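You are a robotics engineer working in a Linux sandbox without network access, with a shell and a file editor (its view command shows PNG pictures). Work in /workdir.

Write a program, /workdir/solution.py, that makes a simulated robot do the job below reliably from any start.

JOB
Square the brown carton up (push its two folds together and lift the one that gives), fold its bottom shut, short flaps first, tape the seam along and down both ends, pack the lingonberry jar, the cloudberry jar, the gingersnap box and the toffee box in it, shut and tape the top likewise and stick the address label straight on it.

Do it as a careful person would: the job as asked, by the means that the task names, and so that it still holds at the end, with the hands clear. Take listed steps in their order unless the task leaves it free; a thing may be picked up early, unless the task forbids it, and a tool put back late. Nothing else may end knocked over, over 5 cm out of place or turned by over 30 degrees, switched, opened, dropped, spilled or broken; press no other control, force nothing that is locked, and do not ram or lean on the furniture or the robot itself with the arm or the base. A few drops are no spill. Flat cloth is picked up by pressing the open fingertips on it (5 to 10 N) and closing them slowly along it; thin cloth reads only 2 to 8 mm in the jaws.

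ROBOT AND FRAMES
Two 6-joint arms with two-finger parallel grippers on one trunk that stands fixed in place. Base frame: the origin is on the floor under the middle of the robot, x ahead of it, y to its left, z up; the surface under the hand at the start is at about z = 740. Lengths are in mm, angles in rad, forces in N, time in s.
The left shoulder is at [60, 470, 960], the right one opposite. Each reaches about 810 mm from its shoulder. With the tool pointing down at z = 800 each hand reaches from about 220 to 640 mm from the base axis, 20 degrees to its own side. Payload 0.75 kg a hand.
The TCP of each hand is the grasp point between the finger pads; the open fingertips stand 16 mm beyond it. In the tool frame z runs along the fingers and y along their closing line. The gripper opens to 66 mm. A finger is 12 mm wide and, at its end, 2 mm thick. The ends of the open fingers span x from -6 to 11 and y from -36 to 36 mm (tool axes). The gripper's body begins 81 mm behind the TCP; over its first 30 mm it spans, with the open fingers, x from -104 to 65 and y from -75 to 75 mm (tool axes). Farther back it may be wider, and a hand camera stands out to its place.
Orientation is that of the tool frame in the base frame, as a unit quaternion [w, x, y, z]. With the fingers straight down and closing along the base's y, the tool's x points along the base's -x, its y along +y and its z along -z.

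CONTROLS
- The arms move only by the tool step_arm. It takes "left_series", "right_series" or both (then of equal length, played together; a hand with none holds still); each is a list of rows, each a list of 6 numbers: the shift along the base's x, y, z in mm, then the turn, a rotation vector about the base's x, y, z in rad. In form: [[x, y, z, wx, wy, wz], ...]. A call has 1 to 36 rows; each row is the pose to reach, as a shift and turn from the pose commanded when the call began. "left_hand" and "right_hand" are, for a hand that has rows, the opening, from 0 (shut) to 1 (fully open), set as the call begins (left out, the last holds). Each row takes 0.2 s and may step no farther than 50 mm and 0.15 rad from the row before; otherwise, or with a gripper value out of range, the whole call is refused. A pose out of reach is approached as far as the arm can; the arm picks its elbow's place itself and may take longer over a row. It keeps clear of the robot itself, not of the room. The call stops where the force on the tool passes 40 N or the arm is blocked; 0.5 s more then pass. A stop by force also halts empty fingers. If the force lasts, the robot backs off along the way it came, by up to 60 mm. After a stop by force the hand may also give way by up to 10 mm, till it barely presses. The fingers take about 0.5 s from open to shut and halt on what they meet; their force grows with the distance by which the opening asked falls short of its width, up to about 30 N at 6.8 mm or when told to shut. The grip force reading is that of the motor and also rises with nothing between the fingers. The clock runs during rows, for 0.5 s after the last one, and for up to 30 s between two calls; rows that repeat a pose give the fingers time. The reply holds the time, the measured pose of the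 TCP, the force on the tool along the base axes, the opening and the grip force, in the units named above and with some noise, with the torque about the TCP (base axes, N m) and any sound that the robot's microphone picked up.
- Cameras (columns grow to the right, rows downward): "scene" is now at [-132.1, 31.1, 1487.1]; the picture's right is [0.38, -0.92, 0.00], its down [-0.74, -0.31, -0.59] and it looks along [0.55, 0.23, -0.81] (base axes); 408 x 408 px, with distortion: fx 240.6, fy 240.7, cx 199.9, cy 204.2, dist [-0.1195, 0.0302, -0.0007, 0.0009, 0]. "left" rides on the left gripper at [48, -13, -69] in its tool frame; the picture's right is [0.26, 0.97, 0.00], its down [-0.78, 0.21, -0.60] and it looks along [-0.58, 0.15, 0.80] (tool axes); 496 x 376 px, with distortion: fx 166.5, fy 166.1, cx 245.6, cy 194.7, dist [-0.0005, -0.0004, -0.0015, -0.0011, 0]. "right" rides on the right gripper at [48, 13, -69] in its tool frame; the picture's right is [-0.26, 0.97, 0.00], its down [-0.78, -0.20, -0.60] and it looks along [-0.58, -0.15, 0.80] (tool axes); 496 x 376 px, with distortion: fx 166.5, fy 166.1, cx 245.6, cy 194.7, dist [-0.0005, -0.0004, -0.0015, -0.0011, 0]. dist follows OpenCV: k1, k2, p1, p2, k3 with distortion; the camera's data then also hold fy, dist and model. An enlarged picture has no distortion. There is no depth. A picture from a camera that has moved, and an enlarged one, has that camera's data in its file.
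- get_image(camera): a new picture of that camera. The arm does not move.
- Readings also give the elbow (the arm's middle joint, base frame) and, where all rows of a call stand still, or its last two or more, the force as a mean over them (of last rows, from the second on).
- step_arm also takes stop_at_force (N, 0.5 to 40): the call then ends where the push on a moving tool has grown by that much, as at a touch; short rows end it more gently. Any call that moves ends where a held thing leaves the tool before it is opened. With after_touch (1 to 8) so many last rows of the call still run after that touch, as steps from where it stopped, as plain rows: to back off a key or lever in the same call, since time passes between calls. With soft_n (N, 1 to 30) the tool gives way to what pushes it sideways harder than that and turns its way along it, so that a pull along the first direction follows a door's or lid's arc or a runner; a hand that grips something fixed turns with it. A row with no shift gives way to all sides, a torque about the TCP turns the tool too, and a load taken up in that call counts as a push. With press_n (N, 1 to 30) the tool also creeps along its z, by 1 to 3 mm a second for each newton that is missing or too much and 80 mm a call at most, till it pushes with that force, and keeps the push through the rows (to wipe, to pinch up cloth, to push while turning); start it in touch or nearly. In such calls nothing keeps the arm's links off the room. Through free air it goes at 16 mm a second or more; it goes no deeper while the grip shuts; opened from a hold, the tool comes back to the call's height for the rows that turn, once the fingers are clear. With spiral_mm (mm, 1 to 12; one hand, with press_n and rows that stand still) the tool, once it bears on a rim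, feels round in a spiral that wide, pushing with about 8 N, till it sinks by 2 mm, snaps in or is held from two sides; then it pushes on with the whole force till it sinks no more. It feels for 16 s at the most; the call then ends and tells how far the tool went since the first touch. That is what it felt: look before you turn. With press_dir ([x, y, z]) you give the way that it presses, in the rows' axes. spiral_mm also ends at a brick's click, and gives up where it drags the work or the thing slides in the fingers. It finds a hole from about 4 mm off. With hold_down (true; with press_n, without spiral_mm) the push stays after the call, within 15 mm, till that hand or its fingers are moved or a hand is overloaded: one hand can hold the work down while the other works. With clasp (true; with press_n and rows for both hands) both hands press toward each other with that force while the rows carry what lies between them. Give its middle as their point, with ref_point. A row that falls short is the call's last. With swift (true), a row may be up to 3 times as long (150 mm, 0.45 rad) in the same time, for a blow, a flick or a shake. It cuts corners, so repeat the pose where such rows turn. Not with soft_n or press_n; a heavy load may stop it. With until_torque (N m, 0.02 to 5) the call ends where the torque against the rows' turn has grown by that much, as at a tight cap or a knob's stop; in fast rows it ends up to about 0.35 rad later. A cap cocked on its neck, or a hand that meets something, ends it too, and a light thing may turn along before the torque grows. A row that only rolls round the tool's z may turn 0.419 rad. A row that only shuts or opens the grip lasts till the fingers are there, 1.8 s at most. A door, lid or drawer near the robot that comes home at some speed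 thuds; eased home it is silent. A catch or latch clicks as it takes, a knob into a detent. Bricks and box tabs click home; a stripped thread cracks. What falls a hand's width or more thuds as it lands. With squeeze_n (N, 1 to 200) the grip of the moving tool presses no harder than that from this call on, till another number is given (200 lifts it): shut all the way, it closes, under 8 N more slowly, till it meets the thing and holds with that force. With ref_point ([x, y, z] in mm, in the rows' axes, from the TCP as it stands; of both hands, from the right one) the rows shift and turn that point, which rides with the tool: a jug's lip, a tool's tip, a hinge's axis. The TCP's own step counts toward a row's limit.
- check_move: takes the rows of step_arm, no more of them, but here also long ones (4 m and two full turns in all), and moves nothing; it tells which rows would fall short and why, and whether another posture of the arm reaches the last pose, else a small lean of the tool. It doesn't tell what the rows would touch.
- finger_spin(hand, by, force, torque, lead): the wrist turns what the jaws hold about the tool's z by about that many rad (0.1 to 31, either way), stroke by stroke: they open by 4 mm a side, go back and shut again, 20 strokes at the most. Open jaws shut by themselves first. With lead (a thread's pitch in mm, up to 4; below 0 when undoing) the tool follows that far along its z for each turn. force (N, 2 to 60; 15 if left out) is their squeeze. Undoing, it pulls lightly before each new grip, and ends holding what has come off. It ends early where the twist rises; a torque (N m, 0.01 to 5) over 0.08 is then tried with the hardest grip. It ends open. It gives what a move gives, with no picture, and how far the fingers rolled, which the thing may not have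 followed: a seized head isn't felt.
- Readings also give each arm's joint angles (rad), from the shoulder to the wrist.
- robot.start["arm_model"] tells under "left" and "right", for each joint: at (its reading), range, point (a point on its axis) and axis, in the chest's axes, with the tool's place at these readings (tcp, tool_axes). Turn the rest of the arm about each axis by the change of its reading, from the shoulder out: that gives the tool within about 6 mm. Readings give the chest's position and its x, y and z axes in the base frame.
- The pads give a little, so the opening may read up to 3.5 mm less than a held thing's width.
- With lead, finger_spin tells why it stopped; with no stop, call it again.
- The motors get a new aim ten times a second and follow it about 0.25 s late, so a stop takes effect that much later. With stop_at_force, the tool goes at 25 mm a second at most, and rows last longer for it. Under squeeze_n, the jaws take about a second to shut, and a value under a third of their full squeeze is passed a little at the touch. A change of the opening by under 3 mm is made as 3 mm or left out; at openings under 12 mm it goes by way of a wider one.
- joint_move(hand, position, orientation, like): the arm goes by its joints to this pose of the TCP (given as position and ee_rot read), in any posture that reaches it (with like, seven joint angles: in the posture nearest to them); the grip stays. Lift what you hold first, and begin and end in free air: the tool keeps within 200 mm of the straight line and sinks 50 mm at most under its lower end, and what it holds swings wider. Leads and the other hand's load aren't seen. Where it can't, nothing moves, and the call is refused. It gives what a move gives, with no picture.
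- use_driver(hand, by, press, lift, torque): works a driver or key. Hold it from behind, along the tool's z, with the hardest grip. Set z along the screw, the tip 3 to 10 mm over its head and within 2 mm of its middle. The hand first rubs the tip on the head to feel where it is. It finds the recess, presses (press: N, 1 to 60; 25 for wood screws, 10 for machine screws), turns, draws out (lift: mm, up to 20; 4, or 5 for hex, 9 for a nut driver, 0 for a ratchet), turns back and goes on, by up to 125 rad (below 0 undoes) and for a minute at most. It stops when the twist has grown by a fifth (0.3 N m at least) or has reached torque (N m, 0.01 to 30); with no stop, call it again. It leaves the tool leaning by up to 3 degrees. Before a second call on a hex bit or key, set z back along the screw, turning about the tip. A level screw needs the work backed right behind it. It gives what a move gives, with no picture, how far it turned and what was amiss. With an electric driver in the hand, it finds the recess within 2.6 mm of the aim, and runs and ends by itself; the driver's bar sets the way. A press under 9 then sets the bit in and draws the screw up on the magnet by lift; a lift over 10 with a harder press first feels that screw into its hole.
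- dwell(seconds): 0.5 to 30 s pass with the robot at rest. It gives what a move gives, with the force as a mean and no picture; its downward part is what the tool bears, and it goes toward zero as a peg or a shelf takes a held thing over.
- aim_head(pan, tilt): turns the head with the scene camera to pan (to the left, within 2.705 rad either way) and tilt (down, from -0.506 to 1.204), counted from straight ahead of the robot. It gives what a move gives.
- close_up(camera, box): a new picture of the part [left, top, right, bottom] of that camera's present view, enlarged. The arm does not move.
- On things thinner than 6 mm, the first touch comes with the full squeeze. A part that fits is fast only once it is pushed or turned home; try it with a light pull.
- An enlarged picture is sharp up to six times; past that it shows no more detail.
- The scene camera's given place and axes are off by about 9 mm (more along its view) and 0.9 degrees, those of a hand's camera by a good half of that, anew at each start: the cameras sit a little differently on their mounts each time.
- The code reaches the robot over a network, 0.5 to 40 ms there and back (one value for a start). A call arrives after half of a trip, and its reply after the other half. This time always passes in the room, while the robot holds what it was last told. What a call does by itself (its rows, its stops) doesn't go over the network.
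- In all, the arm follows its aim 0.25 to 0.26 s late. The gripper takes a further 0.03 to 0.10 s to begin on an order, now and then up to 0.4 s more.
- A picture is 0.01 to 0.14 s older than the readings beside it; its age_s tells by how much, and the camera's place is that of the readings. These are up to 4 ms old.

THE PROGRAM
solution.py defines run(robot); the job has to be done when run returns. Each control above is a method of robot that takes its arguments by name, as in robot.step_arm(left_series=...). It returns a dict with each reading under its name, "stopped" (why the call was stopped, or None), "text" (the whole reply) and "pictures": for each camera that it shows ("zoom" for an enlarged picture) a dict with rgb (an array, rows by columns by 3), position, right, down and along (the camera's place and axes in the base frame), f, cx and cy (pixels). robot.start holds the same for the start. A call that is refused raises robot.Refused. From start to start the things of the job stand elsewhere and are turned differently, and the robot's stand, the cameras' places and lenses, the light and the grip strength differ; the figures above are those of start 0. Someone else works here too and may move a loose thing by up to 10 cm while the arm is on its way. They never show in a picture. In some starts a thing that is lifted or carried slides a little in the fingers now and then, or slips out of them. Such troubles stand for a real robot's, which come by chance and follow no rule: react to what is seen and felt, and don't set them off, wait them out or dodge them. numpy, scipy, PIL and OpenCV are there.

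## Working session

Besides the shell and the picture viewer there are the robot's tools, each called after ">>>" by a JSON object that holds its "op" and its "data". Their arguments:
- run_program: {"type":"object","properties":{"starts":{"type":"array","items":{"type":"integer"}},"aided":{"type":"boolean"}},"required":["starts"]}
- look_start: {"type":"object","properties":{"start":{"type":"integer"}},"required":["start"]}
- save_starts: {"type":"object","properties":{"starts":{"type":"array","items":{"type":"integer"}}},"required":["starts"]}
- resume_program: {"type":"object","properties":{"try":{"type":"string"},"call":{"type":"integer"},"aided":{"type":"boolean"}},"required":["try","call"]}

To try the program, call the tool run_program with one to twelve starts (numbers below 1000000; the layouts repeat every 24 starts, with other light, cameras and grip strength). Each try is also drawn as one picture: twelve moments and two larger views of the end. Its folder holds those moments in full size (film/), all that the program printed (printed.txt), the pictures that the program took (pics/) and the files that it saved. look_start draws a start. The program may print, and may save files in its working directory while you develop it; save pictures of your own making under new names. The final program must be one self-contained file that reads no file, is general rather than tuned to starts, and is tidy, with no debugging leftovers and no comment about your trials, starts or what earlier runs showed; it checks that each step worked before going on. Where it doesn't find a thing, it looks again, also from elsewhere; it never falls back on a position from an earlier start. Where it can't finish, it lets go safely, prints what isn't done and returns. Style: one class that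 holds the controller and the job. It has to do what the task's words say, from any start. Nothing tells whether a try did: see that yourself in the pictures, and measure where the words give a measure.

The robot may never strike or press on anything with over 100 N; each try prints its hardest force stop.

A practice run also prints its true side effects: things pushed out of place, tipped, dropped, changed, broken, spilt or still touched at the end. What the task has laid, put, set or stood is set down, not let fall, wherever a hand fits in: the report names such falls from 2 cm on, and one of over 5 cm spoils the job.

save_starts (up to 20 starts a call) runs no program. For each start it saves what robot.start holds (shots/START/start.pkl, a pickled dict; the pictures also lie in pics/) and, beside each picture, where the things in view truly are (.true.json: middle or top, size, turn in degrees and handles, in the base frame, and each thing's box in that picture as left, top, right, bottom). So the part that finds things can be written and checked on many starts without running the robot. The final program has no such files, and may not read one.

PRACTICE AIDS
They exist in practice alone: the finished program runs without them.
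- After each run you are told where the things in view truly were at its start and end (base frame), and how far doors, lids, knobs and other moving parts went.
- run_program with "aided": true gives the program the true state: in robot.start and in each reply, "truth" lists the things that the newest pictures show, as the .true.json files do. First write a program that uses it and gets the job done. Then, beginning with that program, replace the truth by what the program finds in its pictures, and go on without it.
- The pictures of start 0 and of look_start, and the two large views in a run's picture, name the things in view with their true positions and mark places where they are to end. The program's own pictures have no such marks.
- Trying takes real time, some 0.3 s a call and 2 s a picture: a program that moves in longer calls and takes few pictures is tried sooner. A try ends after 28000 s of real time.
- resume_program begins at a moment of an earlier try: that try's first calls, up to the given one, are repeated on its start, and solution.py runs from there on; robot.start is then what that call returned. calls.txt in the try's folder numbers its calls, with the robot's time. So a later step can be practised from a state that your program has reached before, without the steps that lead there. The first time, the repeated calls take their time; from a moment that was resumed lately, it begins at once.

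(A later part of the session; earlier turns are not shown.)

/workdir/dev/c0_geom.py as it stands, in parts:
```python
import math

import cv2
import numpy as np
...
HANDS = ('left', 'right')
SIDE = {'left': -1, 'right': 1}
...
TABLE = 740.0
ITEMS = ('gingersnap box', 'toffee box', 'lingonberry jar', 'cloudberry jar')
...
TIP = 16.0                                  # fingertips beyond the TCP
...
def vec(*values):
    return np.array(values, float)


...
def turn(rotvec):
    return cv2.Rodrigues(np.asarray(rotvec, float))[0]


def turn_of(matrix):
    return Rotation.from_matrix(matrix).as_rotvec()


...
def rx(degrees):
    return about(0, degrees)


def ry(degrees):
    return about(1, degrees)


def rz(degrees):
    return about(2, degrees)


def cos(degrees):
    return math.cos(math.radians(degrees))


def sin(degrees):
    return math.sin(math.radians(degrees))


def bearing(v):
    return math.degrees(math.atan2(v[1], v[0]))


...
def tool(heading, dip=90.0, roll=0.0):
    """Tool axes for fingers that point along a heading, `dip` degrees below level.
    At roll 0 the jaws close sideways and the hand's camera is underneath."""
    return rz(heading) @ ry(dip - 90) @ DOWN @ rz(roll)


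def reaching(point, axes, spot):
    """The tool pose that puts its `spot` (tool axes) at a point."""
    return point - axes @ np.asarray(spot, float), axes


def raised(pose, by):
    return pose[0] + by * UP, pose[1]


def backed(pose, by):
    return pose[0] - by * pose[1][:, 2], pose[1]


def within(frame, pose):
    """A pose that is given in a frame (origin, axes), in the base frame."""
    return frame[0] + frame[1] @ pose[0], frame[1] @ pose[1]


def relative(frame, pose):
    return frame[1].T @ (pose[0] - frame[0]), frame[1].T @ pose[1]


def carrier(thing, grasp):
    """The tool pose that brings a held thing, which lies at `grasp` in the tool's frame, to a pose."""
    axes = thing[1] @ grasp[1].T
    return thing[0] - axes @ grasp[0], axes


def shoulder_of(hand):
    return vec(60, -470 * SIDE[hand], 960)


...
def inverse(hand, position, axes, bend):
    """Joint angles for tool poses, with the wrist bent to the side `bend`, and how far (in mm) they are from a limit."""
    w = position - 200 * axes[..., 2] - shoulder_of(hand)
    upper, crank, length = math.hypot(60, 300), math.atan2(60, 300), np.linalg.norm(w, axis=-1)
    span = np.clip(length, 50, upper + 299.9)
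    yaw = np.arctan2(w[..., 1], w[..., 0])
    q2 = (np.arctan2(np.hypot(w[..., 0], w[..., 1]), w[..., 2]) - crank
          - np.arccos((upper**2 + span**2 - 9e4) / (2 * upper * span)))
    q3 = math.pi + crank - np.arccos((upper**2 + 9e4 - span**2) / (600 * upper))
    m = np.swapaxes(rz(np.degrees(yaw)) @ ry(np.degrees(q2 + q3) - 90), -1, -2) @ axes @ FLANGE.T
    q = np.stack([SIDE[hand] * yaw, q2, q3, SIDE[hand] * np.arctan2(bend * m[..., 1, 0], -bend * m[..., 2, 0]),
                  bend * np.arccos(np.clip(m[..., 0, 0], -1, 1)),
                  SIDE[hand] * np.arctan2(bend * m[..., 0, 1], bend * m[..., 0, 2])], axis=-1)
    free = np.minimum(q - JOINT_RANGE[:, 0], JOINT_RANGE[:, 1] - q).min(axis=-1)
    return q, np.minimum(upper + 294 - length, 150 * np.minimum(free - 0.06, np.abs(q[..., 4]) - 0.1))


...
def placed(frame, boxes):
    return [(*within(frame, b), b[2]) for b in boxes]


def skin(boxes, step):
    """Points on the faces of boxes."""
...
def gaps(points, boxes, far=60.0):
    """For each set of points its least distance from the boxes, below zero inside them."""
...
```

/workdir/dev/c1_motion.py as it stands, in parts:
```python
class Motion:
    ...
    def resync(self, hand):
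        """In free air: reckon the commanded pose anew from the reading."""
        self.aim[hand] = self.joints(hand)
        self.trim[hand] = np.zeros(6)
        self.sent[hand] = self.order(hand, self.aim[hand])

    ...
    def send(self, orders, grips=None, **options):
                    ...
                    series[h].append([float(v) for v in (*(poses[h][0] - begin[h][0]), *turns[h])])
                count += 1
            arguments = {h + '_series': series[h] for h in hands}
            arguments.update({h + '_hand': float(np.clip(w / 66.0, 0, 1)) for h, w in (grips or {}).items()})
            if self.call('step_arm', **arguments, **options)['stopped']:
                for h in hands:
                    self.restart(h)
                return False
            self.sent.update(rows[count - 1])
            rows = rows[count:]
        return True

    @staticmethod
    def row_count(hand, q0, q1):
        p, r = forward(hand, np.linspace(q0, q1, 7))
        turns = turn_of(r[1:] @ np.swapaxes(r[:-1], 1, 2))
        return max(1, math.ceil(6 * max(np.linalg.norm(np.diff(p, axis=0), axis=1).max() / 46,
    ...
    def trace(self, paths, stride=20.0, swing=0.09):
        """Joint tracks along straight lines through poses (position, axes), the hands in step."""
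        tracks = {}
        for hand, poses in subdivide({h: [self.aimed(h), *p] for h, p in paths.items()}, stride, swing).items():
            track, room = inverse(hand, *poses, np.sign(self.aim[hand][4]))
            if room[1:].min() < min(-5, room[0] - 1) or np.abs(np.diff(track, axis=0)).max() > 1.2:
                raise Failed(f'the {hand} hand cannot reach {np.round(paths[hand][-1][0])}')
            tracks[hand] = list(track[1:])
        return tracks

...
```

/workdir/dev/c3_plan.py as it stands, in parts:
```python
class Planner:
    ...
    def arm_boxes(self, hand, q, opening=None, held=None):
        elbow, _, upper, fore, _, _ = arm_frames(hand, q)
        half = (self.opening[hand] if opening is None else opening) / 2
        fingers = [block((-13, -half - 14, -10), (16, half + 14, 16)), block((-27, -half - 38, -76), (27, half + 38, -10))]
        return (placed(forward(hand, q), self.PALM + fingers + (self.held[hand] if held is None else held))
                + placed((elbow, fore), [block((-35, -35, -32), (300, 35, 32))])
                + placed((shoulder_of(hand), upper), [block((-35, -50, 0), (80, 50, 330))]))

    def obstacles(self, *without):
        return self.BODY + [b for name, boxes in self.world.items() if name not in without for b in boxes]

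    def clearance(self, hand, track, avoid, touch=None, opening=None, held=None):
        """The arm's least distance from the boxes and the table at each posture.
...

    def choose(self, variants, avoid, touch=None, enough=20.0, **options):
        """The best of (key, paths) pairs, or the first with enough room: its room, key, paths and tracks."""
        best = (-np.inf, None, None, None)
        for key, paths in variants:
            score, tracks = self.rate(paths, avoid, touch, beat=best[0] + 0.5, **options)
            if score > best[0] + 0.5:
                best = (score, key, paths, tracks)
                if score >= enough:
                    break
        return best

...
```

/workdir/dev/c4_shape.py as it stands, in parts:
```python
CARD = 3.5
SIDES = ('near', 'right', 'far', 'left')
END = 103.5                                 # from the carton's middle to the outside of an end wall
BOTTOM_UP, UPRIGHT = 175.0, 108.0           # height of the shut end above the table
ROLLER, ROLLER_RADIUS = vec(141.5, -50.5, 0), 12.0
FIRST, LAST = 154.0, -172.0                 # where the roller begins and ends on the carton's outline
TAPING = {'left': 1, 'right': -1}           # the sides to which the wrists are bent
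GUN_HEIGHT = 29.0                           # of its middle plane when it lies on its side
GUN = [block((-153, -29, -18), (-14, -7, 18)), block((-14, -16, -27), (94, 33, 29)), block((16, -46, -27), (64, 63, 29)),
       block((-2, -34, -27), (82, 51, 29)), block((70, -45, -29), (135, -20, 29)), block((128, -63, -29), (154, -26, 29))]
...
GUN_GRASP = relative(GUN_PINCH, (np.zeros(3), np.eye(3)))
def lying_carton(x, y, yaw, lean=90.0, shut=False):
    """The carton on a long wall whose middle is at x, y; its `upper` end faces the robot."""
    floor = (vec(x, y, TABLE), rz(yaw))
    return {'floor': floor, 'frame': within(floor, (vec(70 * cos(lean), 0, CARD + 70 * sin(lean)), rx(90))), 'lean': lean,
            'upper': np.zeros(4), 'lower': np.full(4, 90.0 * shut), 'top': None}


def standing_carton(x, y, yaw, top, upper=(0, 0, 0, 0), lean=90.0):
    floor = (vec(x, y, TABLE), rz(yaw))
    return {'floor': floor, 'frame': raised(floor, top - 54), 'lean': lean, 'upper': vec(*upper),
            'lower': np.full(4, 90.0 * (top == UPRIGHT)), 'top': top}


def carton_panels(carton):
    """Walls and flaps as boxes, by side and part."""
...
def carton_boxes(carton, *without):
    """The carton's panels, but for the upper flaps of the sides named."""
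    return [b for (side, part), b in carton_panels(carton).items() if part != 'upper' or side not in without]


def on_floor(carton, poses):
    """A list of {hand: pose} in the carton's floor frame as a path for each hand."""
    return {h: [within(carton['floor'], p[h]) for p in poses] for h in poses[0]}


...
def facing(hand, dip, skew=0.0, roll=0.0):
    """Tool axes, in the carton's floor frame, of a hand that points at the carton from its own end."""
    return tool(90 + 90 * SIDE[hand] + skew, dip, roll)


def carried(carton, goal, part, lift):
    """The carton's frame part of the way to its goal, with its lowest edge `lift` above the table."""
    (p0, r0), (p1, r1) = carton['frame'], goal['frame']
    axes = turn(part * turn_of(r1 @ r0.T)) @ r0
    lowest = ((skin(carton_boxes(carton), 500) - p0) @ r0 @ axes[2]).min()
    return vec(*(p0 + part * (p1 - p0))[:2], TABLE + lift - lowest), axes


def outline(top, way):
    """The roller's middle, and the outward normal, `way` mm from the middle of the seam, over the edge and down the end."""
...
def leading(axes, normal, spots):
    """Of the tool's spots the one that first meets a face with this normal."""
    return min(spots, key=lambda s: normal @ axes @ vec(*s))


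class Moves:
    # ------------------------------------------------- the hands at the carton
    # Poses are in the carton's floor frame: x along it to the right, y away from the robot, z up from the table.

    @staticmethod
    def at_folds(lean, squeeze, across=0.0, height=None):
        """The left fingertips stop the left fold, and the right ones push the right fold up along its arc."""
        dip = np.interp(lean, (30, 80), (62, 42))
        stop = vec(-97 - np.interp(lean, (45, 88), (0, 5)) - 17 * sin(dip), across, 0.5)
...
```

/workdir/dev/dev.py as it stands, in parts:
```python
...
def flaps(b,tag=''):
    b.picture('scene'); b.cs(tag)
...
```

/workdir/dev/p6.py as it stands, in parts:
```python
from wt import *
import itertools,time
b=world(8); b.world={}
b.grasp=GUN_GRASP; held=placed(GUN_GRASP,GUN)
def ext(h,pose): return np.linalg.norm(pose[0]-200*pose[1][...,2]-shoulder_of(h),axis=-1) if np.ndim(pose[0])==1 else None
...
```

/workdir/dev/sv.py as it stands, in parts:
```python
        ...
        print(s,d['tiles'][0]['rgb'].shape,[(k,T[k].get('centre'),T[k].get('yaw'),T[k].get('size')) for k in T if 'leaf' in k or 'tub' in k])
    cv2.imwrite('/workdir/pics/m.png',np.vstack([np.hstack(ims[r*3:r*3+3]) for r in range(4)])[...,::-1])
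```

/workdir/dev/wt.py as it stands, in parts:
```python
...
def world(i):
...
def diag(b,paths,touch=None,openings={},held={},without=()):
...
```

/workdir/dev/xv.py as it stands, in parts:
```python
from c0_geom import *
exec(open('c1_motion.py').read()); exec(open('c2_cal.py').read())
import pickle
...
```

```bash
cd /workdir/dev; cp c4_shape.py old/c4_v1.py; cp c5_job.py old/c5_v1.py; python3 - <<'E'
s=open('c0_geom.py').read()
s=s.replace("np.minimum(upper + 294 - length,","np.minimum(upper + 286 - length,")
s=s.replace('''def shoulder_of(hand):''','''def between(a, b, part):
    return a[0] + part * (b[0] - a[0]), turn(part * turn_of(b[1] @ a[1].T)) @ a[1]


def shoulder_of(hand):''')
s=s.replace("import math\n","import itertools\nimport math\n")
open('c0_geom.py','w').write(s)
s=open('c1_motion.py').read()
s=s.replace('''            self.sent.update(rows[count - 1])
            rows = rows[count:]
''','''            self.sent.update(rows[count - 1])
            rows = rows[count:]
            short = [h for h in hands if re.search(rf'{h} hand out of reach.*row {count}\\b', self.reading['text'])]
            for h in short:
                self.resync(h)
            if short:
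                return False
''').replace("min(-5, room[0] - 1)","min(-11, room[0] - 1)")
open('c1_motion.py','w').write(s)
s=open('c0_geom.py').read().replace("import math\n","import math\nimport re\n",1); open('c0_geom.py','w').write(s)
s=open('c3_plan.py').read()
s=s.replace('''    def choose(self, variants, avoid, touch=None, enough=20.0, **options):
        """The best of (key, paths) pairs, or the first with enough room: its room, key, paths and tracks."""
        best = (-np.inf, None, None, None)
''','''    def choose(self, variants, avoid, touch=None, enough=20.0, beat=-np.inf, **options):
        """The best of (key, paths) pairs, or the first with enough room: its room, key, paths and tracks.
        Hands that don't depend on each other come with their own (key, path) pairs."""
        best = (beat, None, None, None)
        if isinstance(variants, dict):
            found = {}
            for hand, own in variants.items():
                found[hand] = self.choose(((key, {hand: path}) for key, path in own), avoid, touch, enough, beat, **options)
                if found[hand][2] is None:
                    return best
            return (min(f[0] for f in found.values()), {h: f[1] for h, f in found.items()},
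                    {h: f[2][h] for h, f in found.items()}, {h: f[3][h] for h, f in found.items()})
''')
open('c3_plan.py','w').write(s)
s=open('c4_shape.py').read()
head=s[:s.index('class Moves:')]
head=head.replace('''    (p0, r0), (p1, r1) = carton['frame'], goal['frame']
    axes = turn(part * turn_of(r1 @ r0.T)) @ r0
    lowest = ((skin(carton_boxes(carton), 500) - p0) @ r0 @ axes[2]).min()
    return vec(*(p0 + part * (p1 - p0))[:2], TABLE + lift - lowest), axes
''','''    corners = (skin(carton_boxes(carton), 500) - carton['frame'][0]) @ carton['frame'][1]
    frames = [between(carton['frame'], goal, part) for part in np.linspace(0, 1, 9)]
    return [carton['frame'], *[(vec(*p[:2], TABLE + lift - (corners @ r[2]).min()), r) for p, r in frames], goal]
''').replace('''def carried(carton, goal, part, lift):
    """The carton's frame part of the way to its goal, with its lowest edge `lift` above the table."""''','''def carried(carton, goal, lift):
    """The carton's frames on the way to a goal frame, with its lowest edge `lift` above the table."""''')
open('c4_shape.py','w').write(head+'''def span(frames, carton):
    """Points on the carton at each of its frames."""
    points = (skin(carton_boxes(carton), 45) - carton['frame'][0]) @ carton['frame'][1]
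    return np.array([p + points @ r.T for p, r in frames])


class Moves:
    # ------------------------------------------------- the hands at the carton
    # Poses are in the carton's floor frame: x along it to the right, y away from the robot, z up from the table.

    @staticmethod
    def at_fold(hand, lean, squeeze, across, dip):
        """The left fingertips stop the left fold, and the right ones push the right fold up along its arc.
        Past square, the carton rocks up on its right lower edge between them."""
        if lean <= 88 and hand == 'left':
            dip = np.interp(lean, (30, 80), (dip, 42))
            stop = vec(-97 - np.interp(lean, (45, 88), (0, 5)) - 17 * sin(dip), across, 0.5)
            return reaching(stop, facing(hand, dip), (11, 0, TIP))
        if lean <= 88:
            fold = vec(100 + 140 * cos(lean) - squeeze, across, 4 + 140 * sin(lean))
            return reaching(fold, facing(hand, np.interp(lean, (10, 30), (dip, 55))), (-6, 0, TIP))
        rock = np.interp(lean, (108, 150), (0, 34))
        along, out = (vec(cos(a), 0, sin(a)) for a in (lean - rock, lean - rock + 90))
        if hand == 'left':
            point, dip = 200 * vec(-cos(rock), 0, sin(rock)) + 11 * along + 0.5 * out, np.interp(lean, (90, 112, 150), (42, 37, 15))
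        else:
            point, dip = np.interp(lean, (115, 135), (140, 130)) * along + 3 * out, 55
        return reaching(vec(100, across, 4) + point, facing(hand, dip), (-6, 0, TIP))

    @staticmethod
    def on_flat(hand, height, dip):
        return reaching(vec(70 + 100 * SIDE[hand], 0, 9 + height), facing(hand, dip), (11, 0, TIP))

    @staticmethod
    def at_short_flap(hand, top, angle, skew):
        """The upper finger of the open hand on a short flap; the lower one stays outside the wall."""
        dip, radius = np.interp(angle, (90, 135, 145), (58, 66, 70)), np.interp(angle, (90, 105), (52, 50))
        side = SIDE[hand]
        axes = facing(hand, dip, skew, 90 * side)
        normal = vec(side * cos(angle), 0, sin(angle))
        point = vec(side * (100 - radius * sin(angle)), 0, top - 7 + radius * cos(angle)) + CARD * normal
        return reaching(point, axes, leading(axes, normal, [(2.5, y * np.sign(axes[2, 1]), TIP) for y in (33, 35)]))

    @staticmethod
    def at_long_flap(hand, top, angle, radius, skew, dip, inside=False):
        """The shut left hand on the near flap, or the shut right hand on the far one."""
        side, axes = SIDE[hand], facing(hand, dip, skew)
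        normal = vec(0, side * cos(angle), sin(angle))
        point = vec(side * np.interp(angle, (45, 80), (0, 8)), side * (70 - radius * sin(angle)), top - CARD + radius * cos(angle))
        corners = [(x, y, TIP) for x in (-6, 11) for y in (-3, 3)]
        if inside:
            return reaching(point, axes, leading(axes, -normal, corners))
        return reaching(point + CARD * normal, axes, leading(axes, normal, corners))

    @staticmethod
    def on_top(top, height, x, y, skew, dip):
        """The open left hand on the shut flaps."""
        return reaching(vec(x, y, top + height), facing('left', dip, skew), (11, 0, TIP))

    @staticmethod
    def at_seam(grasp, top, way, lean, off=0.0, y=0.0):
        """The right hand with the gun's roller `off` the carton's outline; at lean 0 the gun's nose points down."""
        middle, normal = outline(top, way)
        axes = np.column_stack([(sin(lean), 0, -cos(lean)), (cos(lean), 0, sin(lean)), (0, -1, 0)])
        return carrier((middle + off * normal + vec(0, y, 0) - axes @ ROLLER, axes), grasp)

    @staticmethod
    def at_end_wall(hand, squeeze, roll, tilt):
        """In the carton's own frame: the fingertips on an end wall, near the shut bottom."""
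        side = SIDE[hand]
        axes = facing(hand, 0, 0, -side * roll) @ ry(tilt)
        return reaching(vec(side * (END - squeeze), -48, 24), axes, leading(axes, vec(side, 0, 0), [(-6, 0, TIP), (11, 0, TIP)]))

    # ------------------------------------------------------------ the variants

    @staticmethod
    def ways_of_each(carton, keys, poses):
        """For each hand its variants: poses(hand, *key) in the carton's floor frame, entered from above."""
        def ways(hand):
            for key in keys[hand]:
                path = [within(carton['floor'], p) for p in poses(hand, *key)]
                yield key, [raised(path[0], 55), *path]
        return {h: ways(h) for h in HANDS}

    def drag_ways(self, carton, goal):
        frames = [relative(carton['floor'], between(carton['floor'], goal['floor'], t)) for t in np.linspace(0, 1, 5)]
        return self.ways_of_each(carton, dict.fromkeys(HANDS, ((72,), (60,), (48,))),
                                 lambda h, dip: [within(f, self.on_flat(h, 0, dip)) for f in frames])

    def square_ways(self, carton):
        keys = {'left': [(a, d) for d in (62, 72, 80) for a in (0, -20, 20)], 'right': [(a, d) for d in (55, 68) for a in (0, -20, 20)]}
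        stations = ((2, -10), (10, 8), (40, 5), (80, 2), (100, 0), (125, 0), (148, 0))
        return self.ways_of_each(carton, keys, lambda h, *key: [self.at_fold(h, *s, *key) for s in stations])

    def short_flap_ways(self, carton):
        return self.ways_of_each(carton, dict.fromkeys(HANDS, ((0,), (12,), (-12,), (-22,))),
                                 lambda h, skew: [self.at_short_flap(h, carton['top'], a, skew) for a in (-25, 30, 90, 135, 160)])

    def long_flap_ways(self, carton):
        def poses(hand, *key):
            start = min(0, carton['upper'][1 + SIDE[hand]]) - 22
            return [self.at_long_flap(hand, carton['top'], a, r, *key) for a, r in ((start, 88), (start, 58), (0, 55), (45, 55), (95, 42))]
        return self.ways_of_each(carton, dict.fromkeys(HANDS, [(s, d) for s in (25, 12, 0, -12) for d in (50, 65, 78)]), poses)

    def splay_ways(self, carton):
        return self.ways_of_each(carton, dict.fromkeys(HANDS, [(s, d) for d in (50, 65) for s in (25, 12, 0, -12)]),
                                 lambda h, *key: [self.at_long_flap(h, carton['top'], a, 55, *key, True) for a in (20, -30, -70, -110)])

    def first_end_ways(self, carton, grasp):
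        top = carton['top']
        for lean in (-45, -30, -15):
            gun = [self.at_seam(grasp, top, *p) for p in ((FIRST, lean, 25), (FIRST, lean), (124, lean), (95, -15), (25, -5))]
            for hold in ((-12, 0, 0, 45), (-12, 0, 0, 37), (-12, 0, 15, 37)):
                yield (lean, hold), on_floor(carton, [{'left': self.on_top(top, 0, *hold), 'right': g} for g in gun])

    def last_end_way(self, carton, grasp, avoid):
        """The room, the gun's lean and the left hand's hold for the left end, where the arms cross."""
        top, walls, gun = carton['top'], carton_boxes(carton), placed(grasp, GUN)
        holds = list(itertools.product((10, -30), (0, 35), (-10, 15, -30, 35, -50), (45, 55, 35, 65)))
        poses = [within(carton['floor'], self.on_top(top, -6, *hold)) for hold in holds]
        left, reach = inverse('left', *map(np.array, zip(*poses)), TAPING['left'])
        reach = np.minimum(reach, self.clearance('left', left, avoid, walls, 66, []) - 4) + 10
        best = (-np.inf, None, None)
        for lean in (65, 75, 56, 85, 48):
            path = [within(carton['floor'], self.at_seam(grasp, top, *p)) for p in ((-125, lean, 12), (LAST + 12, lean, 12), (LAST, lean))]
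            right, room = inverse('right', *map(np.array, zip(*path)), TAPING['right'])
            room = min(room.min(), self.clearance('right', right, avoid, walls, 22, gun).min()) - 6 * (lean < 50)
            if room > best[0]:
                apart = self.clearance('left', left, [], self.arm_boxes('right', right[1], 22, gun), 66, []) - 4
                rooms = np.minimum(np.minimum(apart, reach), room)
                k = np.argmax(rooms + 0.05 * np.minimum(apart, 50))
                best = max(best, (rooms[k], lean, holds[k]), key=lambda b: b[0])
        return best

    def pinch_ways(self, carton, goal):
        """A hand pinches a flap and carries the carton to its goal."""
        frames = carried(carton, goal['frame'], 12)
        panels = carton_panels(carton)
        pinches = [(h, 2, 0, facing(h, dip)) for h in HANDS[::-1] for dip in (70, 55, 85)]
        if carton['top'] is None:
            pinches = [(h, 2 - SIDE[h], across * SIDE[h], rx(-90) @ tool(90, dip)) for h in HANDS[::-1]
                       for dip, across in ((48, -13), (35, 5), (25, 25))] + pinches
        for key, (hand, k, across, axes) in enumerate(pinches):
            pinch = within(relative(carton['frame'], panels[SIDES[k], 'upper']), (vec(across, 0, 18), rz(-90 * k) @ axes))
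            path = [within(f, pinch) for f in frames]
            yield key, {hand: [backed(path[0], 46), *path, raised(path[-1], 50)]}

    def roll_over_ways(self, carton, goal):
        """The hands clasp the carton by its ends and roll it away from the robot onto its side."""
        frames = carried(carton, (goal['frame'][0], goal['frame'][1] @ rx(180)), 10)

        def ways(hand):
            for key in [(roll, tilt) for tilt in (0, 12, -12, 24, -24) for roll in (60, 90, 30)]:
                loose = self.at_end_wall(hand, -22, *key)
                path = [within(frames[0], loose), *[within(f, self.at_end_wall(hand, 0, *key)) for f in frames], within(frames[-1], loose)]
                yield key, [raised(path[0], 40), *path, raised(path[-1], 40)]
        return {h: ways(h) for h in HANDS}

    @staticmethod
    def gun_ways(gun, grasp=GUN_GRASP):
        """The right hand takes the lying gun by its handle and rolls it up on its tape, so that it can't swivel."""
        for skew in (0, -6, 6, -12, 12):
            for way in (-1, 1):
                skewed = relative((np.zeros(3), rz(-skew)), grasp)
                path = [carrier((vec(*gun[0][:2], TABLE + (63 if way < 0 else 50) * sin(a) + GUN_HEIGHT * cos(a)), gun[1] @ rx(-way * a)),
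                                grasp if a else skewed) for a in (0, 15, 30, 45, 58)]
                yield (skew, way), {'right': [raised(path[0], 70), *path, raised(path[-1], 130)]}

    # -------------------------------------------------------------- the places

    def foot_room(self, carton, frames, without=()):
        """How far the carton keeps from other things at these frames."""
        return gaps(span(frames, carton), self.obstacles('carton', *without)).min()

    @staticmethod
    def best_of(candidates, tests, enough):
        """The first candidate that has enough room in all tests, else the one with the most: its room and itself."""
        best = (-12.0, None)
        for candidate in candidates:
            room = np.inf
            for test in tests:
                room = min(room, test(candidate, best[0] + 1))
                if room <= best[0] + 1.5:
                    break
            else:
                best = (room, candidate)
                if room >= enough:
                    break
        return best

    def room_for(self, ways, opening, beat, without=(), **options):
        return self.choose(ways, self.obstacles('carton', *without), [], 12, beat, openings=dict.fromkeys(HANDS, opening), **options)[0]

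    def standing_place(self, lying, top, beat=-12.0):
        """Where a lying carton can be stood up."""
        x, y = lying['floor'][0][:2]
        yaw = bearing(lying['floor'][1][:, 0])
        places = (standing_carton(u, v, w, top) for w in (yaw, -90) for v in (y, y - 40, y + 40) for u in (330, 300, 360, 275))
        return self.best_of(places, [lambda c, b: self.foot_room(lying, carried(lying, c['frame'], 12)[1:]) + 5,
                                     lambda c, b: self.room_for(self.pinch_ways(lying, c), 30, max(b, beat))], 10)

    def squaring_place(self, flat, without=()):
        """The nearest place where there is room to square the flat carton up and stand it up."""
        x, y = within(flat['floor'], (vec(70, 0, 0), np.eye(3)))[0][:2]
        yaw = bearing(flat['floor'][1][:, 0])
        moves = sorted(itertools.product(range(380, 481, 20), range(-160, 161, 20), (-90, -80, -100)),
                       key=lambda m: math.hypot(m[0] - x, m[1], 2 * (m[2] - yaw)))
        places = itertools.chain([flat], (lying_carton(u - 70 * cos(w), y + v - 70 * sin(w), w, flat['lean']) for u, v, w in moves))
        now = self.foot_room(flat, [flat['frame']], without)
        hidden = {name: self.world.pop(name) for name in without}
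        best = self.best_of(places, [
            lambda c, b: np.inf if self.foot_room(flat, [between(flat['frame'], c['frame'], t) for t in (0.3, 0.6, 1)]) >= min(now - 1, 8) else b,
            lambda c, b: self.room_for(self.square_ways(c), 66, b),
            lambda c, b: np.inf if c is flat else self.room_for(self.drag_ways(flat, c), 66, b),
            lambda c, b: self.standing_place(squared(c), BOTTOM_UP, b)[0]], 8)
        self.world.update(hidden)
        return best

    def lying_place(self, carton, beat=-12.0):
        """Where the carton, its bottom taped, can be rolled over and then stood up."""
        y = carton['floor'][0][1]
        places = (lying_carton(u, y + v, w, shut=True) for w in (-85, -70) for v in (-30, 0, -70) for u in (420, 445, 400, 470))
        return self.best_of(places, [
            lambda c, b: self.foot_room(carton, carried(carton, (c['frame'][0], c['frame'][1] @ rx(180)), 10)[1:]) + 5,
            lambda c, b: self.room_for(self.roll_over_ways(carton, c), 26, max(b, beat)),
            lambda c, b: self.standing_place(c, UPRIGHT, max(b, beat))[0]], 10)

    def working_place(self, top):
        """Where the hands have room to shut and tape the carton."""
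        gone = ITEMS if top == UPRIGHT else ()
        free = self.obstacles('carton', 'gun', *gone)
        grips = {'left': 66, 'right': 22}
        shut = lambda c: {**c, 'upper': np.full(4, 90.0)}
        tests = [lambda c, b: self.foot_room(c, [c['frame']]) + 5,
                 lambda c, b: self.last_end_way(shut(c), GUN_GRASP, free)[0],
                 lambda c, b: self.room_for(self.short_flap_ways(c), 66, b, gone) + 5,
                 lambda c, b: self.room_for(self.long_flap_ways(c), 0, b, gone) + 5,
                 lambda c, b: self.choose(self.first_end_ways(shut(c), GUN_GRASP), free, carton_boxes(shut(c)), 20, b, openings=grips,
                                          held={'right': placed(GUN_GRASP, GUN)}, bends=TAPING)[0]]
        if top == BOTTOM_UP:
            tests.append(lambda c, b: self.lying_place(shut(c), b - 5)[0] + 5)
        spots = sorted(itertools.product(range(300, 441, 20), range(-240, -19, 20), (-45, -55, -65, -75)),
                       key=lambda s: math.hypot(s[0] - 350, s[1] + 100, 4 * (s[2] + 60)))
        return self.best_of((standing_carton(*s, top) for s in spots), tests, 15)
''')
s=open('c4_shape.py').read()
s=s.replace('''def standing_carton(''','''def squared(flat):
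    return lying_carton(*flat['floor'][0][:2], bearing(flat['floor'][1][:, 0]))


def standing_carton(''',1)
open('c4_shape.py','w').write(s)
E
cat > p7.py <<'E'
from wt import *
import time
from multiprocessing import Pool
def P(c): return None if c is None else (*c['floor'][0][:2].round().astype(int).tolist(),round(bearing(c['floor'][1][:,0])))
def f(i):
    b=world(i); c=b.c0; flat=lying_carton(*c['centre'][:2],c['yaw'],2); o='%2d %s'%(i,P(flat))
    jobs={'sq':lambda:b.squaring_place(flat),'sqg':lambda:b.squaring_place(flat,('gun',)),'bot':lambda:b.working_place(BOTTOM_UP),'up':lambda:b.working_place(UPRIGHT)}
    for k in sys.argv[1].split(','):
        t=time.time(); r,c=jobs[k](); o+=' | %s %.0f %s %.0fs'%(k,r,P(c),time.time()-t)
    return o
if __name__=='__main__':
    with Pool(2) as p:
        for o in p.imap(f,[int(a) for a in sys.argv[2:]] or range(24)): print(o,flush=True)
E
export OMP_NUM_THREADS=1 OPENBLAS_NUM_THREADS=1; time timeout 550 python3 p7.py sq,sqg,bot,up 8 0 7 16 11 21
```

```text
 8 (442, -133, -89) | sq 1 (428, -134, -80) 2s | sqg 1 (428, -134, -80) 2s | bot 16 (340, -120, -65) 9s | up 17 (340, -100, -55) 0s
 0 (310, -20, -90) | sq -6 (368, -1, -80) 5s | sqg 9 (420, -20, -90) 10s | bot 16 (340, -100, -65) 2s | up 17 (340, -100, -55) 0s
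 7 (352, -208, -103) | sq -12 None 2s | sqg -12 None 2s | bot 16 (420, -140, -65) 24s | up 18 (420, -140, -65) 1s
16 (347, -224, -119) | sq -12 None 4s | sqg -12 None 3s | bot 16 (380, -180, -75) 17s | up 14 (340, -200, -45) 7s
11 (335, -137, -113) | sq -9 (368, -52, -80) 6s | sqg 1 (388, -172, -80) 8s | bot 16 (380, -100, -65) 11s | up 15 (340, -120, -55) 0s
21 (487, -205, -75) | sq -12 None 2s | sqg -12 None 2s | bot 15 (340, -120, -65) 5s | up 15 (340, -120, -55) 0s
real	1m8.041s
user	2m2.668s
sys	0m1.101s
```

```bash
cd /workdir/dev; cat > p8.py <<'E'
from wt import *
for i,pl in ((8,None),(7,(400,-190,-90)),(7,(400,-230,-90)),(16,(400,-220,-90)),(21,(460,-180,-90)),(21,(400,-200,-80))):
    b=world(i); c=b.c0; flat=lying_carton(*(pl or (*c['centre'][:2],c['yaw'])),2); print(i,pl)
    w=b.square_ways(flat)
    for h in HANDS:
        for k,p in w[h]:
            if k[0]==0: print('  ',k,diag(b,{h:p},[],{h:66}))
    print('   stand',b.standing_place(squared(flat),BOTTOM_UP)[0])
E
python3 p8.py
```

```text
8 None
   (0, 62) l+ room 26@2/13 q[ 47  57  61  27  44 -59] table 16@7 ginger 7@7 preser 13@7 feeder -27@7
   (0, 72) l+ room 12@2/14 q[ 49  62  47  14  57 -46] table 16@8 ginger 7@8 preser 13@8 feeder -27@8
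   (0, 80) l+ room -10@2/15 q[ 51  70  29   6  73 -40] table 16@9 ginger 7@9 preser 13@9 feeder -27@9
   (0, 55) r+ room 82@2/15 q[  -6   35  111   48   50 -134] gun -7@2
   (0, 68) r+ room 93@2/15 q[   0   31  112   34   43 -117] gun 6@2
   stand 16.27939766740454
7 (400, -190, -90)
   (0, 62) l+ room 14@2/13 q[ 53  61  51  23  47 -49] table 16@7 cloudb -9@9 preser 8@7 feeder -5@7
   (0, 72) l+ room -9@2/14 q[ 55  70  31  11  64 -38] table 16@8 cloudb -9@10 preser 8@8 feeder -5@8
   (0, 80) l+ room -31@0/15 q[ 57  73  13   5  85 -33] table 16@9 cloudb -9@11 preser 8@9 feeder -5@9
   (0, 55) r- room 86@0/15 q[ -16   22  120 -139  -57   45] gun -18@2
   (0, 68) r+ room 92@2/15 q[  -9   26  122   34   41 -128] gun 6@2
   stand 4.468165516574459
7 (400, -230, -90)
   (0, 62) l+ room -21@2/13 q[ 56  75  24  18  59 -41] table 16@7 cloudb -5@7 preser 8@7 feeder 4@7
   (0, 72) l+ room -40@0/14 q[ 57  74  13  10  78 -33] table 16@8 cloudb -5@8 preser 8@8 feeder 4@8
   (0, 80) l+ room -65@0/15 q[ 59  73  13   5  85 -31] table 16@9 cloudb -5@9 preser 8@9 feeder 4@9
   (0, 55) r- room 77@0/15 q[ -22   24  117 -142  -60   43] gun -18@2
   (0, 68) r+ room 99@2/15 q[ -16   27  120   31   44 -131] gun -2@2
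   stand -1.7500000000001705
16 (400, -220, -90)
   (0, 62) l+ room -8@2/13 q[ 55  70  34  19  54 -43] table 16@7 cloudb -4@7 preser 8@7 feeder -19@7
   (0, 72) l+ room -32@2/14 q[ 57  79  13  10  73 -35] table 16@8 cloudb -4@8 preser 8@8 feeder -19@8
   (0, 80) l+ room -56@0/15 q[ 58  73  13   5  85 -32] table 16@9 cloudb -4@9 preser 8@9 feeder -19@9
   (0, 55) r- room 79@0/15 q[ -21   24  117 -141  -59   43]
   (0, 68) r+ room 97@2/15 q[ -14   27  121   32   43 -130]
   stand 4.468165516574572
21 (460, -180, -90)
   (0, 62) l+ room -17@2/13 q[ 48  73  28  21  60 -49] table 16@7 toffee 16@7 cloudb -22@8 preser 8@7 feeder 0@6
   (0, 72) l+ room -35@0/14 q[ 50  74  13  12  79 -41] table 16@8 toffee 16@8 cloudb -22@9 preser 8@8 feeder 0@7
   (0, 80) l+ room -58@0/15 q[ 52  73  13   6  86 -38] table 16@9 toffee 16@9 cloudb -22@10 preser 8@9 feeder 0@8
   (0, 55) r+ room 76@2/15 q[ -13   37  106   43   55 -134] gun -14@2
   (0, 68) r+ room 88@2/15 q[  -7   33  108   31   46 -120] gun -5@2
   stand 20.561489845209877
21 (400, -200, -80)
   (0, 62) l+ room 20@2/13 q[ 57  59  56  17  40 -33] table 16@7 toffee -4@7 cloudb 13@7 preser 8@7
   (0, 72) l+ room -2@2/14 q[ 58  67  37   8  60 -25] table 16@8 toffee -4@8 cloudb 13@8 preser 8@8
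   (0, 80) l+ room -30@2/15 q[ 59  78  13   4  79 -21] table 16@9 toffee -4@9 cloudb 13@9 preser 8@9
   (0, 55) r+ room 74@2/15 q[ -14   38  103   37   60 -139] gun -14@2
   (0, 68) r+ room 88@2/15 q[  -9   33  108   28   50 -129] gun -9@2
   stand -9.674079311662013
```

```bash
cd /workdir/dev; python3 - <<'E'
s=open('c4_shape.py').read()
s=s.replace('''    def at_fold(hand, lean, squeeze, across, dip):
        """The left fingertips stop the left fold, and the right ones push the right fold up along its arc.
        Past square, the carton rocks up on its right lower edge between them."""
        if lean <= 88 and hand == 'left':
            dip = np.interp(lean, (30, 80), (dip, 42))
            stop = vec(-97 - np.interp(lean, (45, 88), (0, 5)) - 17 * sin(dip), across, 0.5)
            return reaching(stop, facing(hand, dip), (11, 0, TIP))
        if lean <= 88:
            fold = vec(100 + 140 * cos(lean) - squeeze, across, 4 + 140 * sin(lean))
''','''    def at_fold(hand, lean, squeeze, shove, across, dip):
        """The left fingertips stop the left fold, and the right ones push the right fold up along its arc, while both
        shove the carton to the right. Past square, it rocks up on its right lower edge between them."""
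        middle = vec(np.interp(lean, (30, 80), (0, shove)), across, 0)
        if lean <= 88 and hand == 'left':
            dip = np.interp(lean, (30, 80), (dip, 42))
            stop = middle + vec(-97 - np.interp(lean, (45, 88), (0, 5)) - 17 * sin(dip), 0, 0.5)
            return reaching(stop, facing(hand, dip), (11, 0, TIP))
        if lean <= 88:
            fold = middle + vec(100 + 140 * cos(lean) - squeeze, 0, 4 + 140 * sin(lean))
''').replace("reaching(vec(100, across, 4) + point,","reaching(middle + vec(100, 0, 4) + point,")
s=s.replace('''    def square_ways(self, carton):
        keys = {'left': [(a, d) for d in (62, 72, 80) for a in (0, -20, 20)],''','''    def square_ways(self, carton, shove):
        keys = {'left': [(a, d) for d in (62, 72, 52) for a in (0, -20, 20)],''').replace("((2, -10), (10, 8), (40, 5), (80, 2), (100, 0), (125, 0), (148, 0))","((2, -10), (10, 8), (30, 5), (80, 2), (110, 0), (130, 0), (148, 0))").replace("self.at_fold(h, *s, *key) for s in stations","self.at_fold(h, *s, shove, *key) for s in stations")
s=s.replace('''def squared(flat):
    return lying_carton(*flat['floor'][0][:2], bearing(flat['floor'][1][:, 0]))
''','''def squared(flat, shove):
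    along = flat['floor'][1][:, 0]
    return lying_carton(*(flat['floor'][0] + shove * along)[:2], bearing(along))
''')
a=s.index("    def squaring_place"); b=s.index("    def lying_place")
s=s[:a]+'''    def squaring_place(self, flat):
        """The nearest place where there is room to square the flat carton up and stand it up, and how far to shove it."""
        x, y = within(flat['floor'], (vec(70, 0, 0), np.eye(3)))[0][:2]
        yaw = bearing(flat['floor'][1][:, 0])
        moves = sorted(itertools.product(range(370, 481, 20), range(-160, 161, 20), (-90, -80, -70, -100)),
                       key=lambda m: math.hypot(m[0] - x, m[1], 2 * (m[2] - yaw)))
        places = itertools.chain([flat], (lying_carton(u - 70 * cos(w), y + v - 70 * sin(w), w, flat['lean']) for u, v, w in moves))
        least = min(self.foot_room(flat, [flat['frame']]) - 1, 8)
        places = (c for c in places if self.foot_room(flat, [between(flat['frame'], c['frame'], t) for t in (0.3, 0.6, 1)]) >= least)
        return self.best_of(((c, shove) for c in places for shove in (0, 45, 90)), [
            lambda c, b: self.room_for(self.square_ways(*c), 66, b),
            lambda c, b: np.inf if c[0] is flat else self.room_for(self.drag_ways(flat, c[0]), 66, b),
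            lambda c, b: self.standing_place(squared(*c), BOTTOM_UP, b)[0]], 6)

'''+s[b:]
s=s.replace("for v in (y, y - 40, y + 40) for u in (330, 300, 360, 275))","for v in (y, y + 40, y - 40) for u in (330, 300, 360, 275))")
open('c4_shape.py','w').write(s)
s=open('p7.py').read()
s=s.replace("def P(c): return","def P(c):\n    if isinstance(c,tuple): return P(c[0]),c[1]\n    return").replace("b.squaring_place(flat,('gun',))","(b.world.pop('gun'),b.squaring_place(flat))[1]")
open('p7.py','w').write(s)
E
export OMP_NUM_THREADS=1 OPENBLAS_NUM_THREADS=1; time timeout 570 python3 p7.py sq,sqg
```

```text
 0 (310, -20, -90) | sq 12 ((346, 16, -70), 90) 13s | sqg 12 ((346, -24, -70), 90) 16s
 1 (383, -115, -77) | sq 8 ((386, -57, -70), 45) 4s | sqg 11 ((398, -114, -80), 0) 2s
 2 (416, -94, -120) | sq -12 None 11s | sqg -12 None 11s
 3 (407, -109, -109) | sq -1 ((407, -109, -109), 45) 6s | sqg -1 ((407, -109, -109), 45) 9s
 4 (468, 2, -96) | sq 14 ((426, 18, -70), 45) 3s | sqg 8 ((450, 2, -90), 90) 0s
 5 (440, -160, -99) | sq -1 ((440, -160, -99), 0) 10s | sqg 9 ((440, -160, -99), 0) 0s
 6 (388, -152, -80) | sq 6 ((430, -131, -90), 45) 9s | sqg 6 ((430, -131, -90), 45) 8s
 7 (352, -208, -103) | sq -12 None 8s | sqg -12 None 8s
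 8 (442, -133, -89) | sq 1 ((430, -133, -90), 45) 7s | sqg 1 ((430, -133, -90), 45) 7s
 9 (360, -170, -90) | sq 9 ((426, -154, -70), 90) 14s | sqg 9 ((426, -154, -70), 90) 17s
10 (390, -224, -64) | sq -12 None 7s | sqg -12 None 8s
11 (335, -137, -113) | sq -3 ((406, -136, -70), 45) 23s | sqg 4 ((410, -131, -90), 45) 28s
12 (307, -50, -79) | sq 12 ((346, 27, -70), 90) 7s | sqg 12 ((346, -33, -70), 90) 7s
13 (348, -205, -83) | sq -6 ((406, -189, -70), 90) 6s | sqg -6 ((406, -189, -70), 90) 8s
14 (413, -78, -80) | sq 7 ((426, -61, -70), 45) 2s | sqg 11 ((413, -78, -80), 45) 0s
15 (337, -141, -82) | sq 1 ((398, -101, -80), 90) 12s | sqg 8 ((410, -140, -90), 45) 15s
16 (347, -224, -119) | sq -12 None 13s | sqg -12 None 13s
17 (320, -175, -73) | sq 3 ((378, -173, -80), 0) 16s | sqg 3 ((378, -173, -80), 0) 17s
18 (403, -3, -100) | sq 9 ((403, -3, -100), 45) 1s | sqg 9 ((403, -3, -100), 45) 1s
19 (380, 26, -79) | sq 11 ((380, 26, -79), 90) 1s | sqg 11 ((380, 26, -79), 90) 1s
20 (438, -160, -75) | sq 2 ((426, -122, -70), 90) 7s | sqg 9 ((438, -160, -75), 45) 0s
21 (487, -205, -75) | sq -12 None 6s | sqg 7 ((487, -205, -75), 0) 0s
22 (380, -128, -105) | sq 8 ((410, -126, -90), 45) 17s | sqg 8 ((410, -126, -90), 45) 15s
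23 (467, -70, -73) | sq 9 ((430, -47, -90), 45) 3s | sqg 14 ((467, -70, -73), 45) 0s
real	3m33.911s
user	6m36.203s
sys	0m0.165s
```

```bash
cd /workdir/dev; cat > plot.py <<'E'
from wt import *
def px(p): return np.c_[(450-p[...,1])/2.4,(800-p[...,0])/2.4].astype(np.int32)
def draw(im,boxes,col,w=1):
    for bx in boxes: cv2.polylines(im,[cv2.convexHull(px(skin([bx],1000)))],True,col,w)
def base(b,i):
    im=np.full((280,520,3),255,np.uint8)
    draw(im,b.BODY[:1],(150,150,150))
    for k,v in b.world.items(): draw(im,v,(0,0,255) if 'jar' in k else (0,0,0))
    for y in range(-700,401,100): cv2.putText(im,str(y),tuple(px(vec(140,y+20,0))[0]),0,.3,(0,0,0))
    cv2.putText(im,str(i),(5,20),0,.7,(0,0,0)); return im
def save(ims,c=3): cv2.imwrite('/workdir/pics/m.png',np.vstack([np.hstack(ims[r:r+c]) for r in range(0,len(ims),c)]))
if __name__=='__main__':
    ims=[]
    for i in map(int,sys.argv[1:]):
        b=world(i); im=base(b,i); c=b.c0; draw(im,carton_boxes(lying_carton(*c['centre'][:2],c['yaw'],2)),(0,120,200)); ims.append(im)
    save(ims)
E
python3 plot.py 2 3 7 8 10 11 13 16 21
cat > p8.py <<'E'
from wt import *
for i,pl,sh in ((2,(420,-90,-90),45),(7,(410,-180,-90),45),(7,(410,-180,-90),90),(10,(410,-180,-75),45),(16,(390,-200,-90),45),(8,(430,-133,-90),45),(13,(406,-189,-70),90)):
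    b=world(i); c=b.c0; b.world.pop('gun'); flat=lying_carton(*pl,2); print(i,pl,sh,'foot',b.foot_room(flat,[flat['frame']]).round())
    w=b.square_ways(flat,sh); r=b.choose(w,b.obstacles(),[],openings=dict.fromkeys(HANDS,66))
    print('  ',r[1],diag(b,r[2],[],dict.fromkeys(HANDS,66)))
    ly=squared(flat,sh); r,c=b.standing_place(ly,BOTTOM_UP,-40); print('   stand',r)
    if c is not None:
        r=b.choose(b.pinch_ways(ly,c),b.obstacles(),[],openings=dict.fromkeys(HANDS,30)); print('    ',c['floor'][0],r[1],diag(b,r[2],[],dict.fromkeys(HANDS,30)))
E
python3 p8.py
```

```text
2 (420, -90, -90) 45 foot 60.0
   {'left': (-20, 62), 'right': (0, 55)} l+ room 43@8/16 q[  45   50   85   79   32 -111] table 17@11 | r+ room 90@2/16 q[   0   32  118   55   45 -135] | arms 17@11
   stand 16.188626931081725
     [ 300. -135.  740.] 0 r+ room 19@22/23 q[ 32  19  87  26 115  34] body 16@0
7 (410, -180, -90) 45 foot 45.0
   {'left': (0, 62), 'right': (0, 55)} l+ room 10@8/16 q[ 51  63  57  58  34 -82] table 17@11 cloudb 1@2 preser 9@11 feeder -7@6 | r- room 87@8/16 q[  -1   11  118 -138  -60   65] | arms 17@11
   stand 3.2499999999998863
     [ 330. -225.  740.] 0 r+ room 10@22/23 q[ 19  16  90  16 119  21] body 3@0
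7 (410, -180, -90) 90 foot 45.0
   {'left': (-20, 72), 'right': (0, 55)} l+ room -7@9/17 q[ 55  69  44  48  35 -68] table 17@12 cloudb -6@2 feeder 12@2 | r+ room 80@2/17 q[ -14   32  118   46   50 -141] | arms 17@12
   stand -12.0
10 (410, -180, -75) 45 foot 60.0
   {'left': (0, 72), 'right': (0, 55)} l+ room 13@2/17 q[ 58  61  48   7  53 -20] table 17@12 cloudb -1@7 preser 9@12 | r+ room 62@2/17 q[ -10   43   94   35   65 -136] | arms 17@12
   stand -9.253285574380811
     [ 330.  -223.5  740. ] 8 r+ room 35@0/23 q[  77   34  161 -122   98  103] body -9@0
16 (390, -200, -90) 45 foot 46.0
   {'left': (20, 62), 'right': (0, 55)} l+ room -1@8/16 q[ 52  67  49  53  35 -75] table 17@11 cloudb 6@2 preser 12@11 feeder -6@2 | r- room 84@0/16 q[ -18   22  121 -139  -57   43] | arms 17@11
   stand -12.0
8 (430, -133, -90) 45 foot 47.0
   {'left': (-20, 72), 'right': (0, 55)} l+ room 25@2/17 q[ 51  57  58  14  52 -46] table 17@12 feeder 1@12 | r+ room 87@2/17 q[  -6   33  115   50   48 -136] | arms 17@12
   stand 10.429208819462174
     [ 330. -178.  740.] 0 r+ room 10@22/23 q[ 25  20  85  21 119  28]
13 (406, -189, -70) 90 foot 27.0
   {'left': (20, 62), 'right': (0, 55)} l+ room -4@8/16 q[ 58  68  46  26  20 -33] table 17@11 ginger -7@7 lingon -3@2 preser 8@2 | r+ room 53@2/16 q[  -9   46   86   32   70 -136] | arms 17@11
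   stand 3.0623479570889742
     [ 330.  -273.6  740. ] 7 r- room 17@1/23 q[  -8   33  159  -64  -95 -100] body 3@0
```

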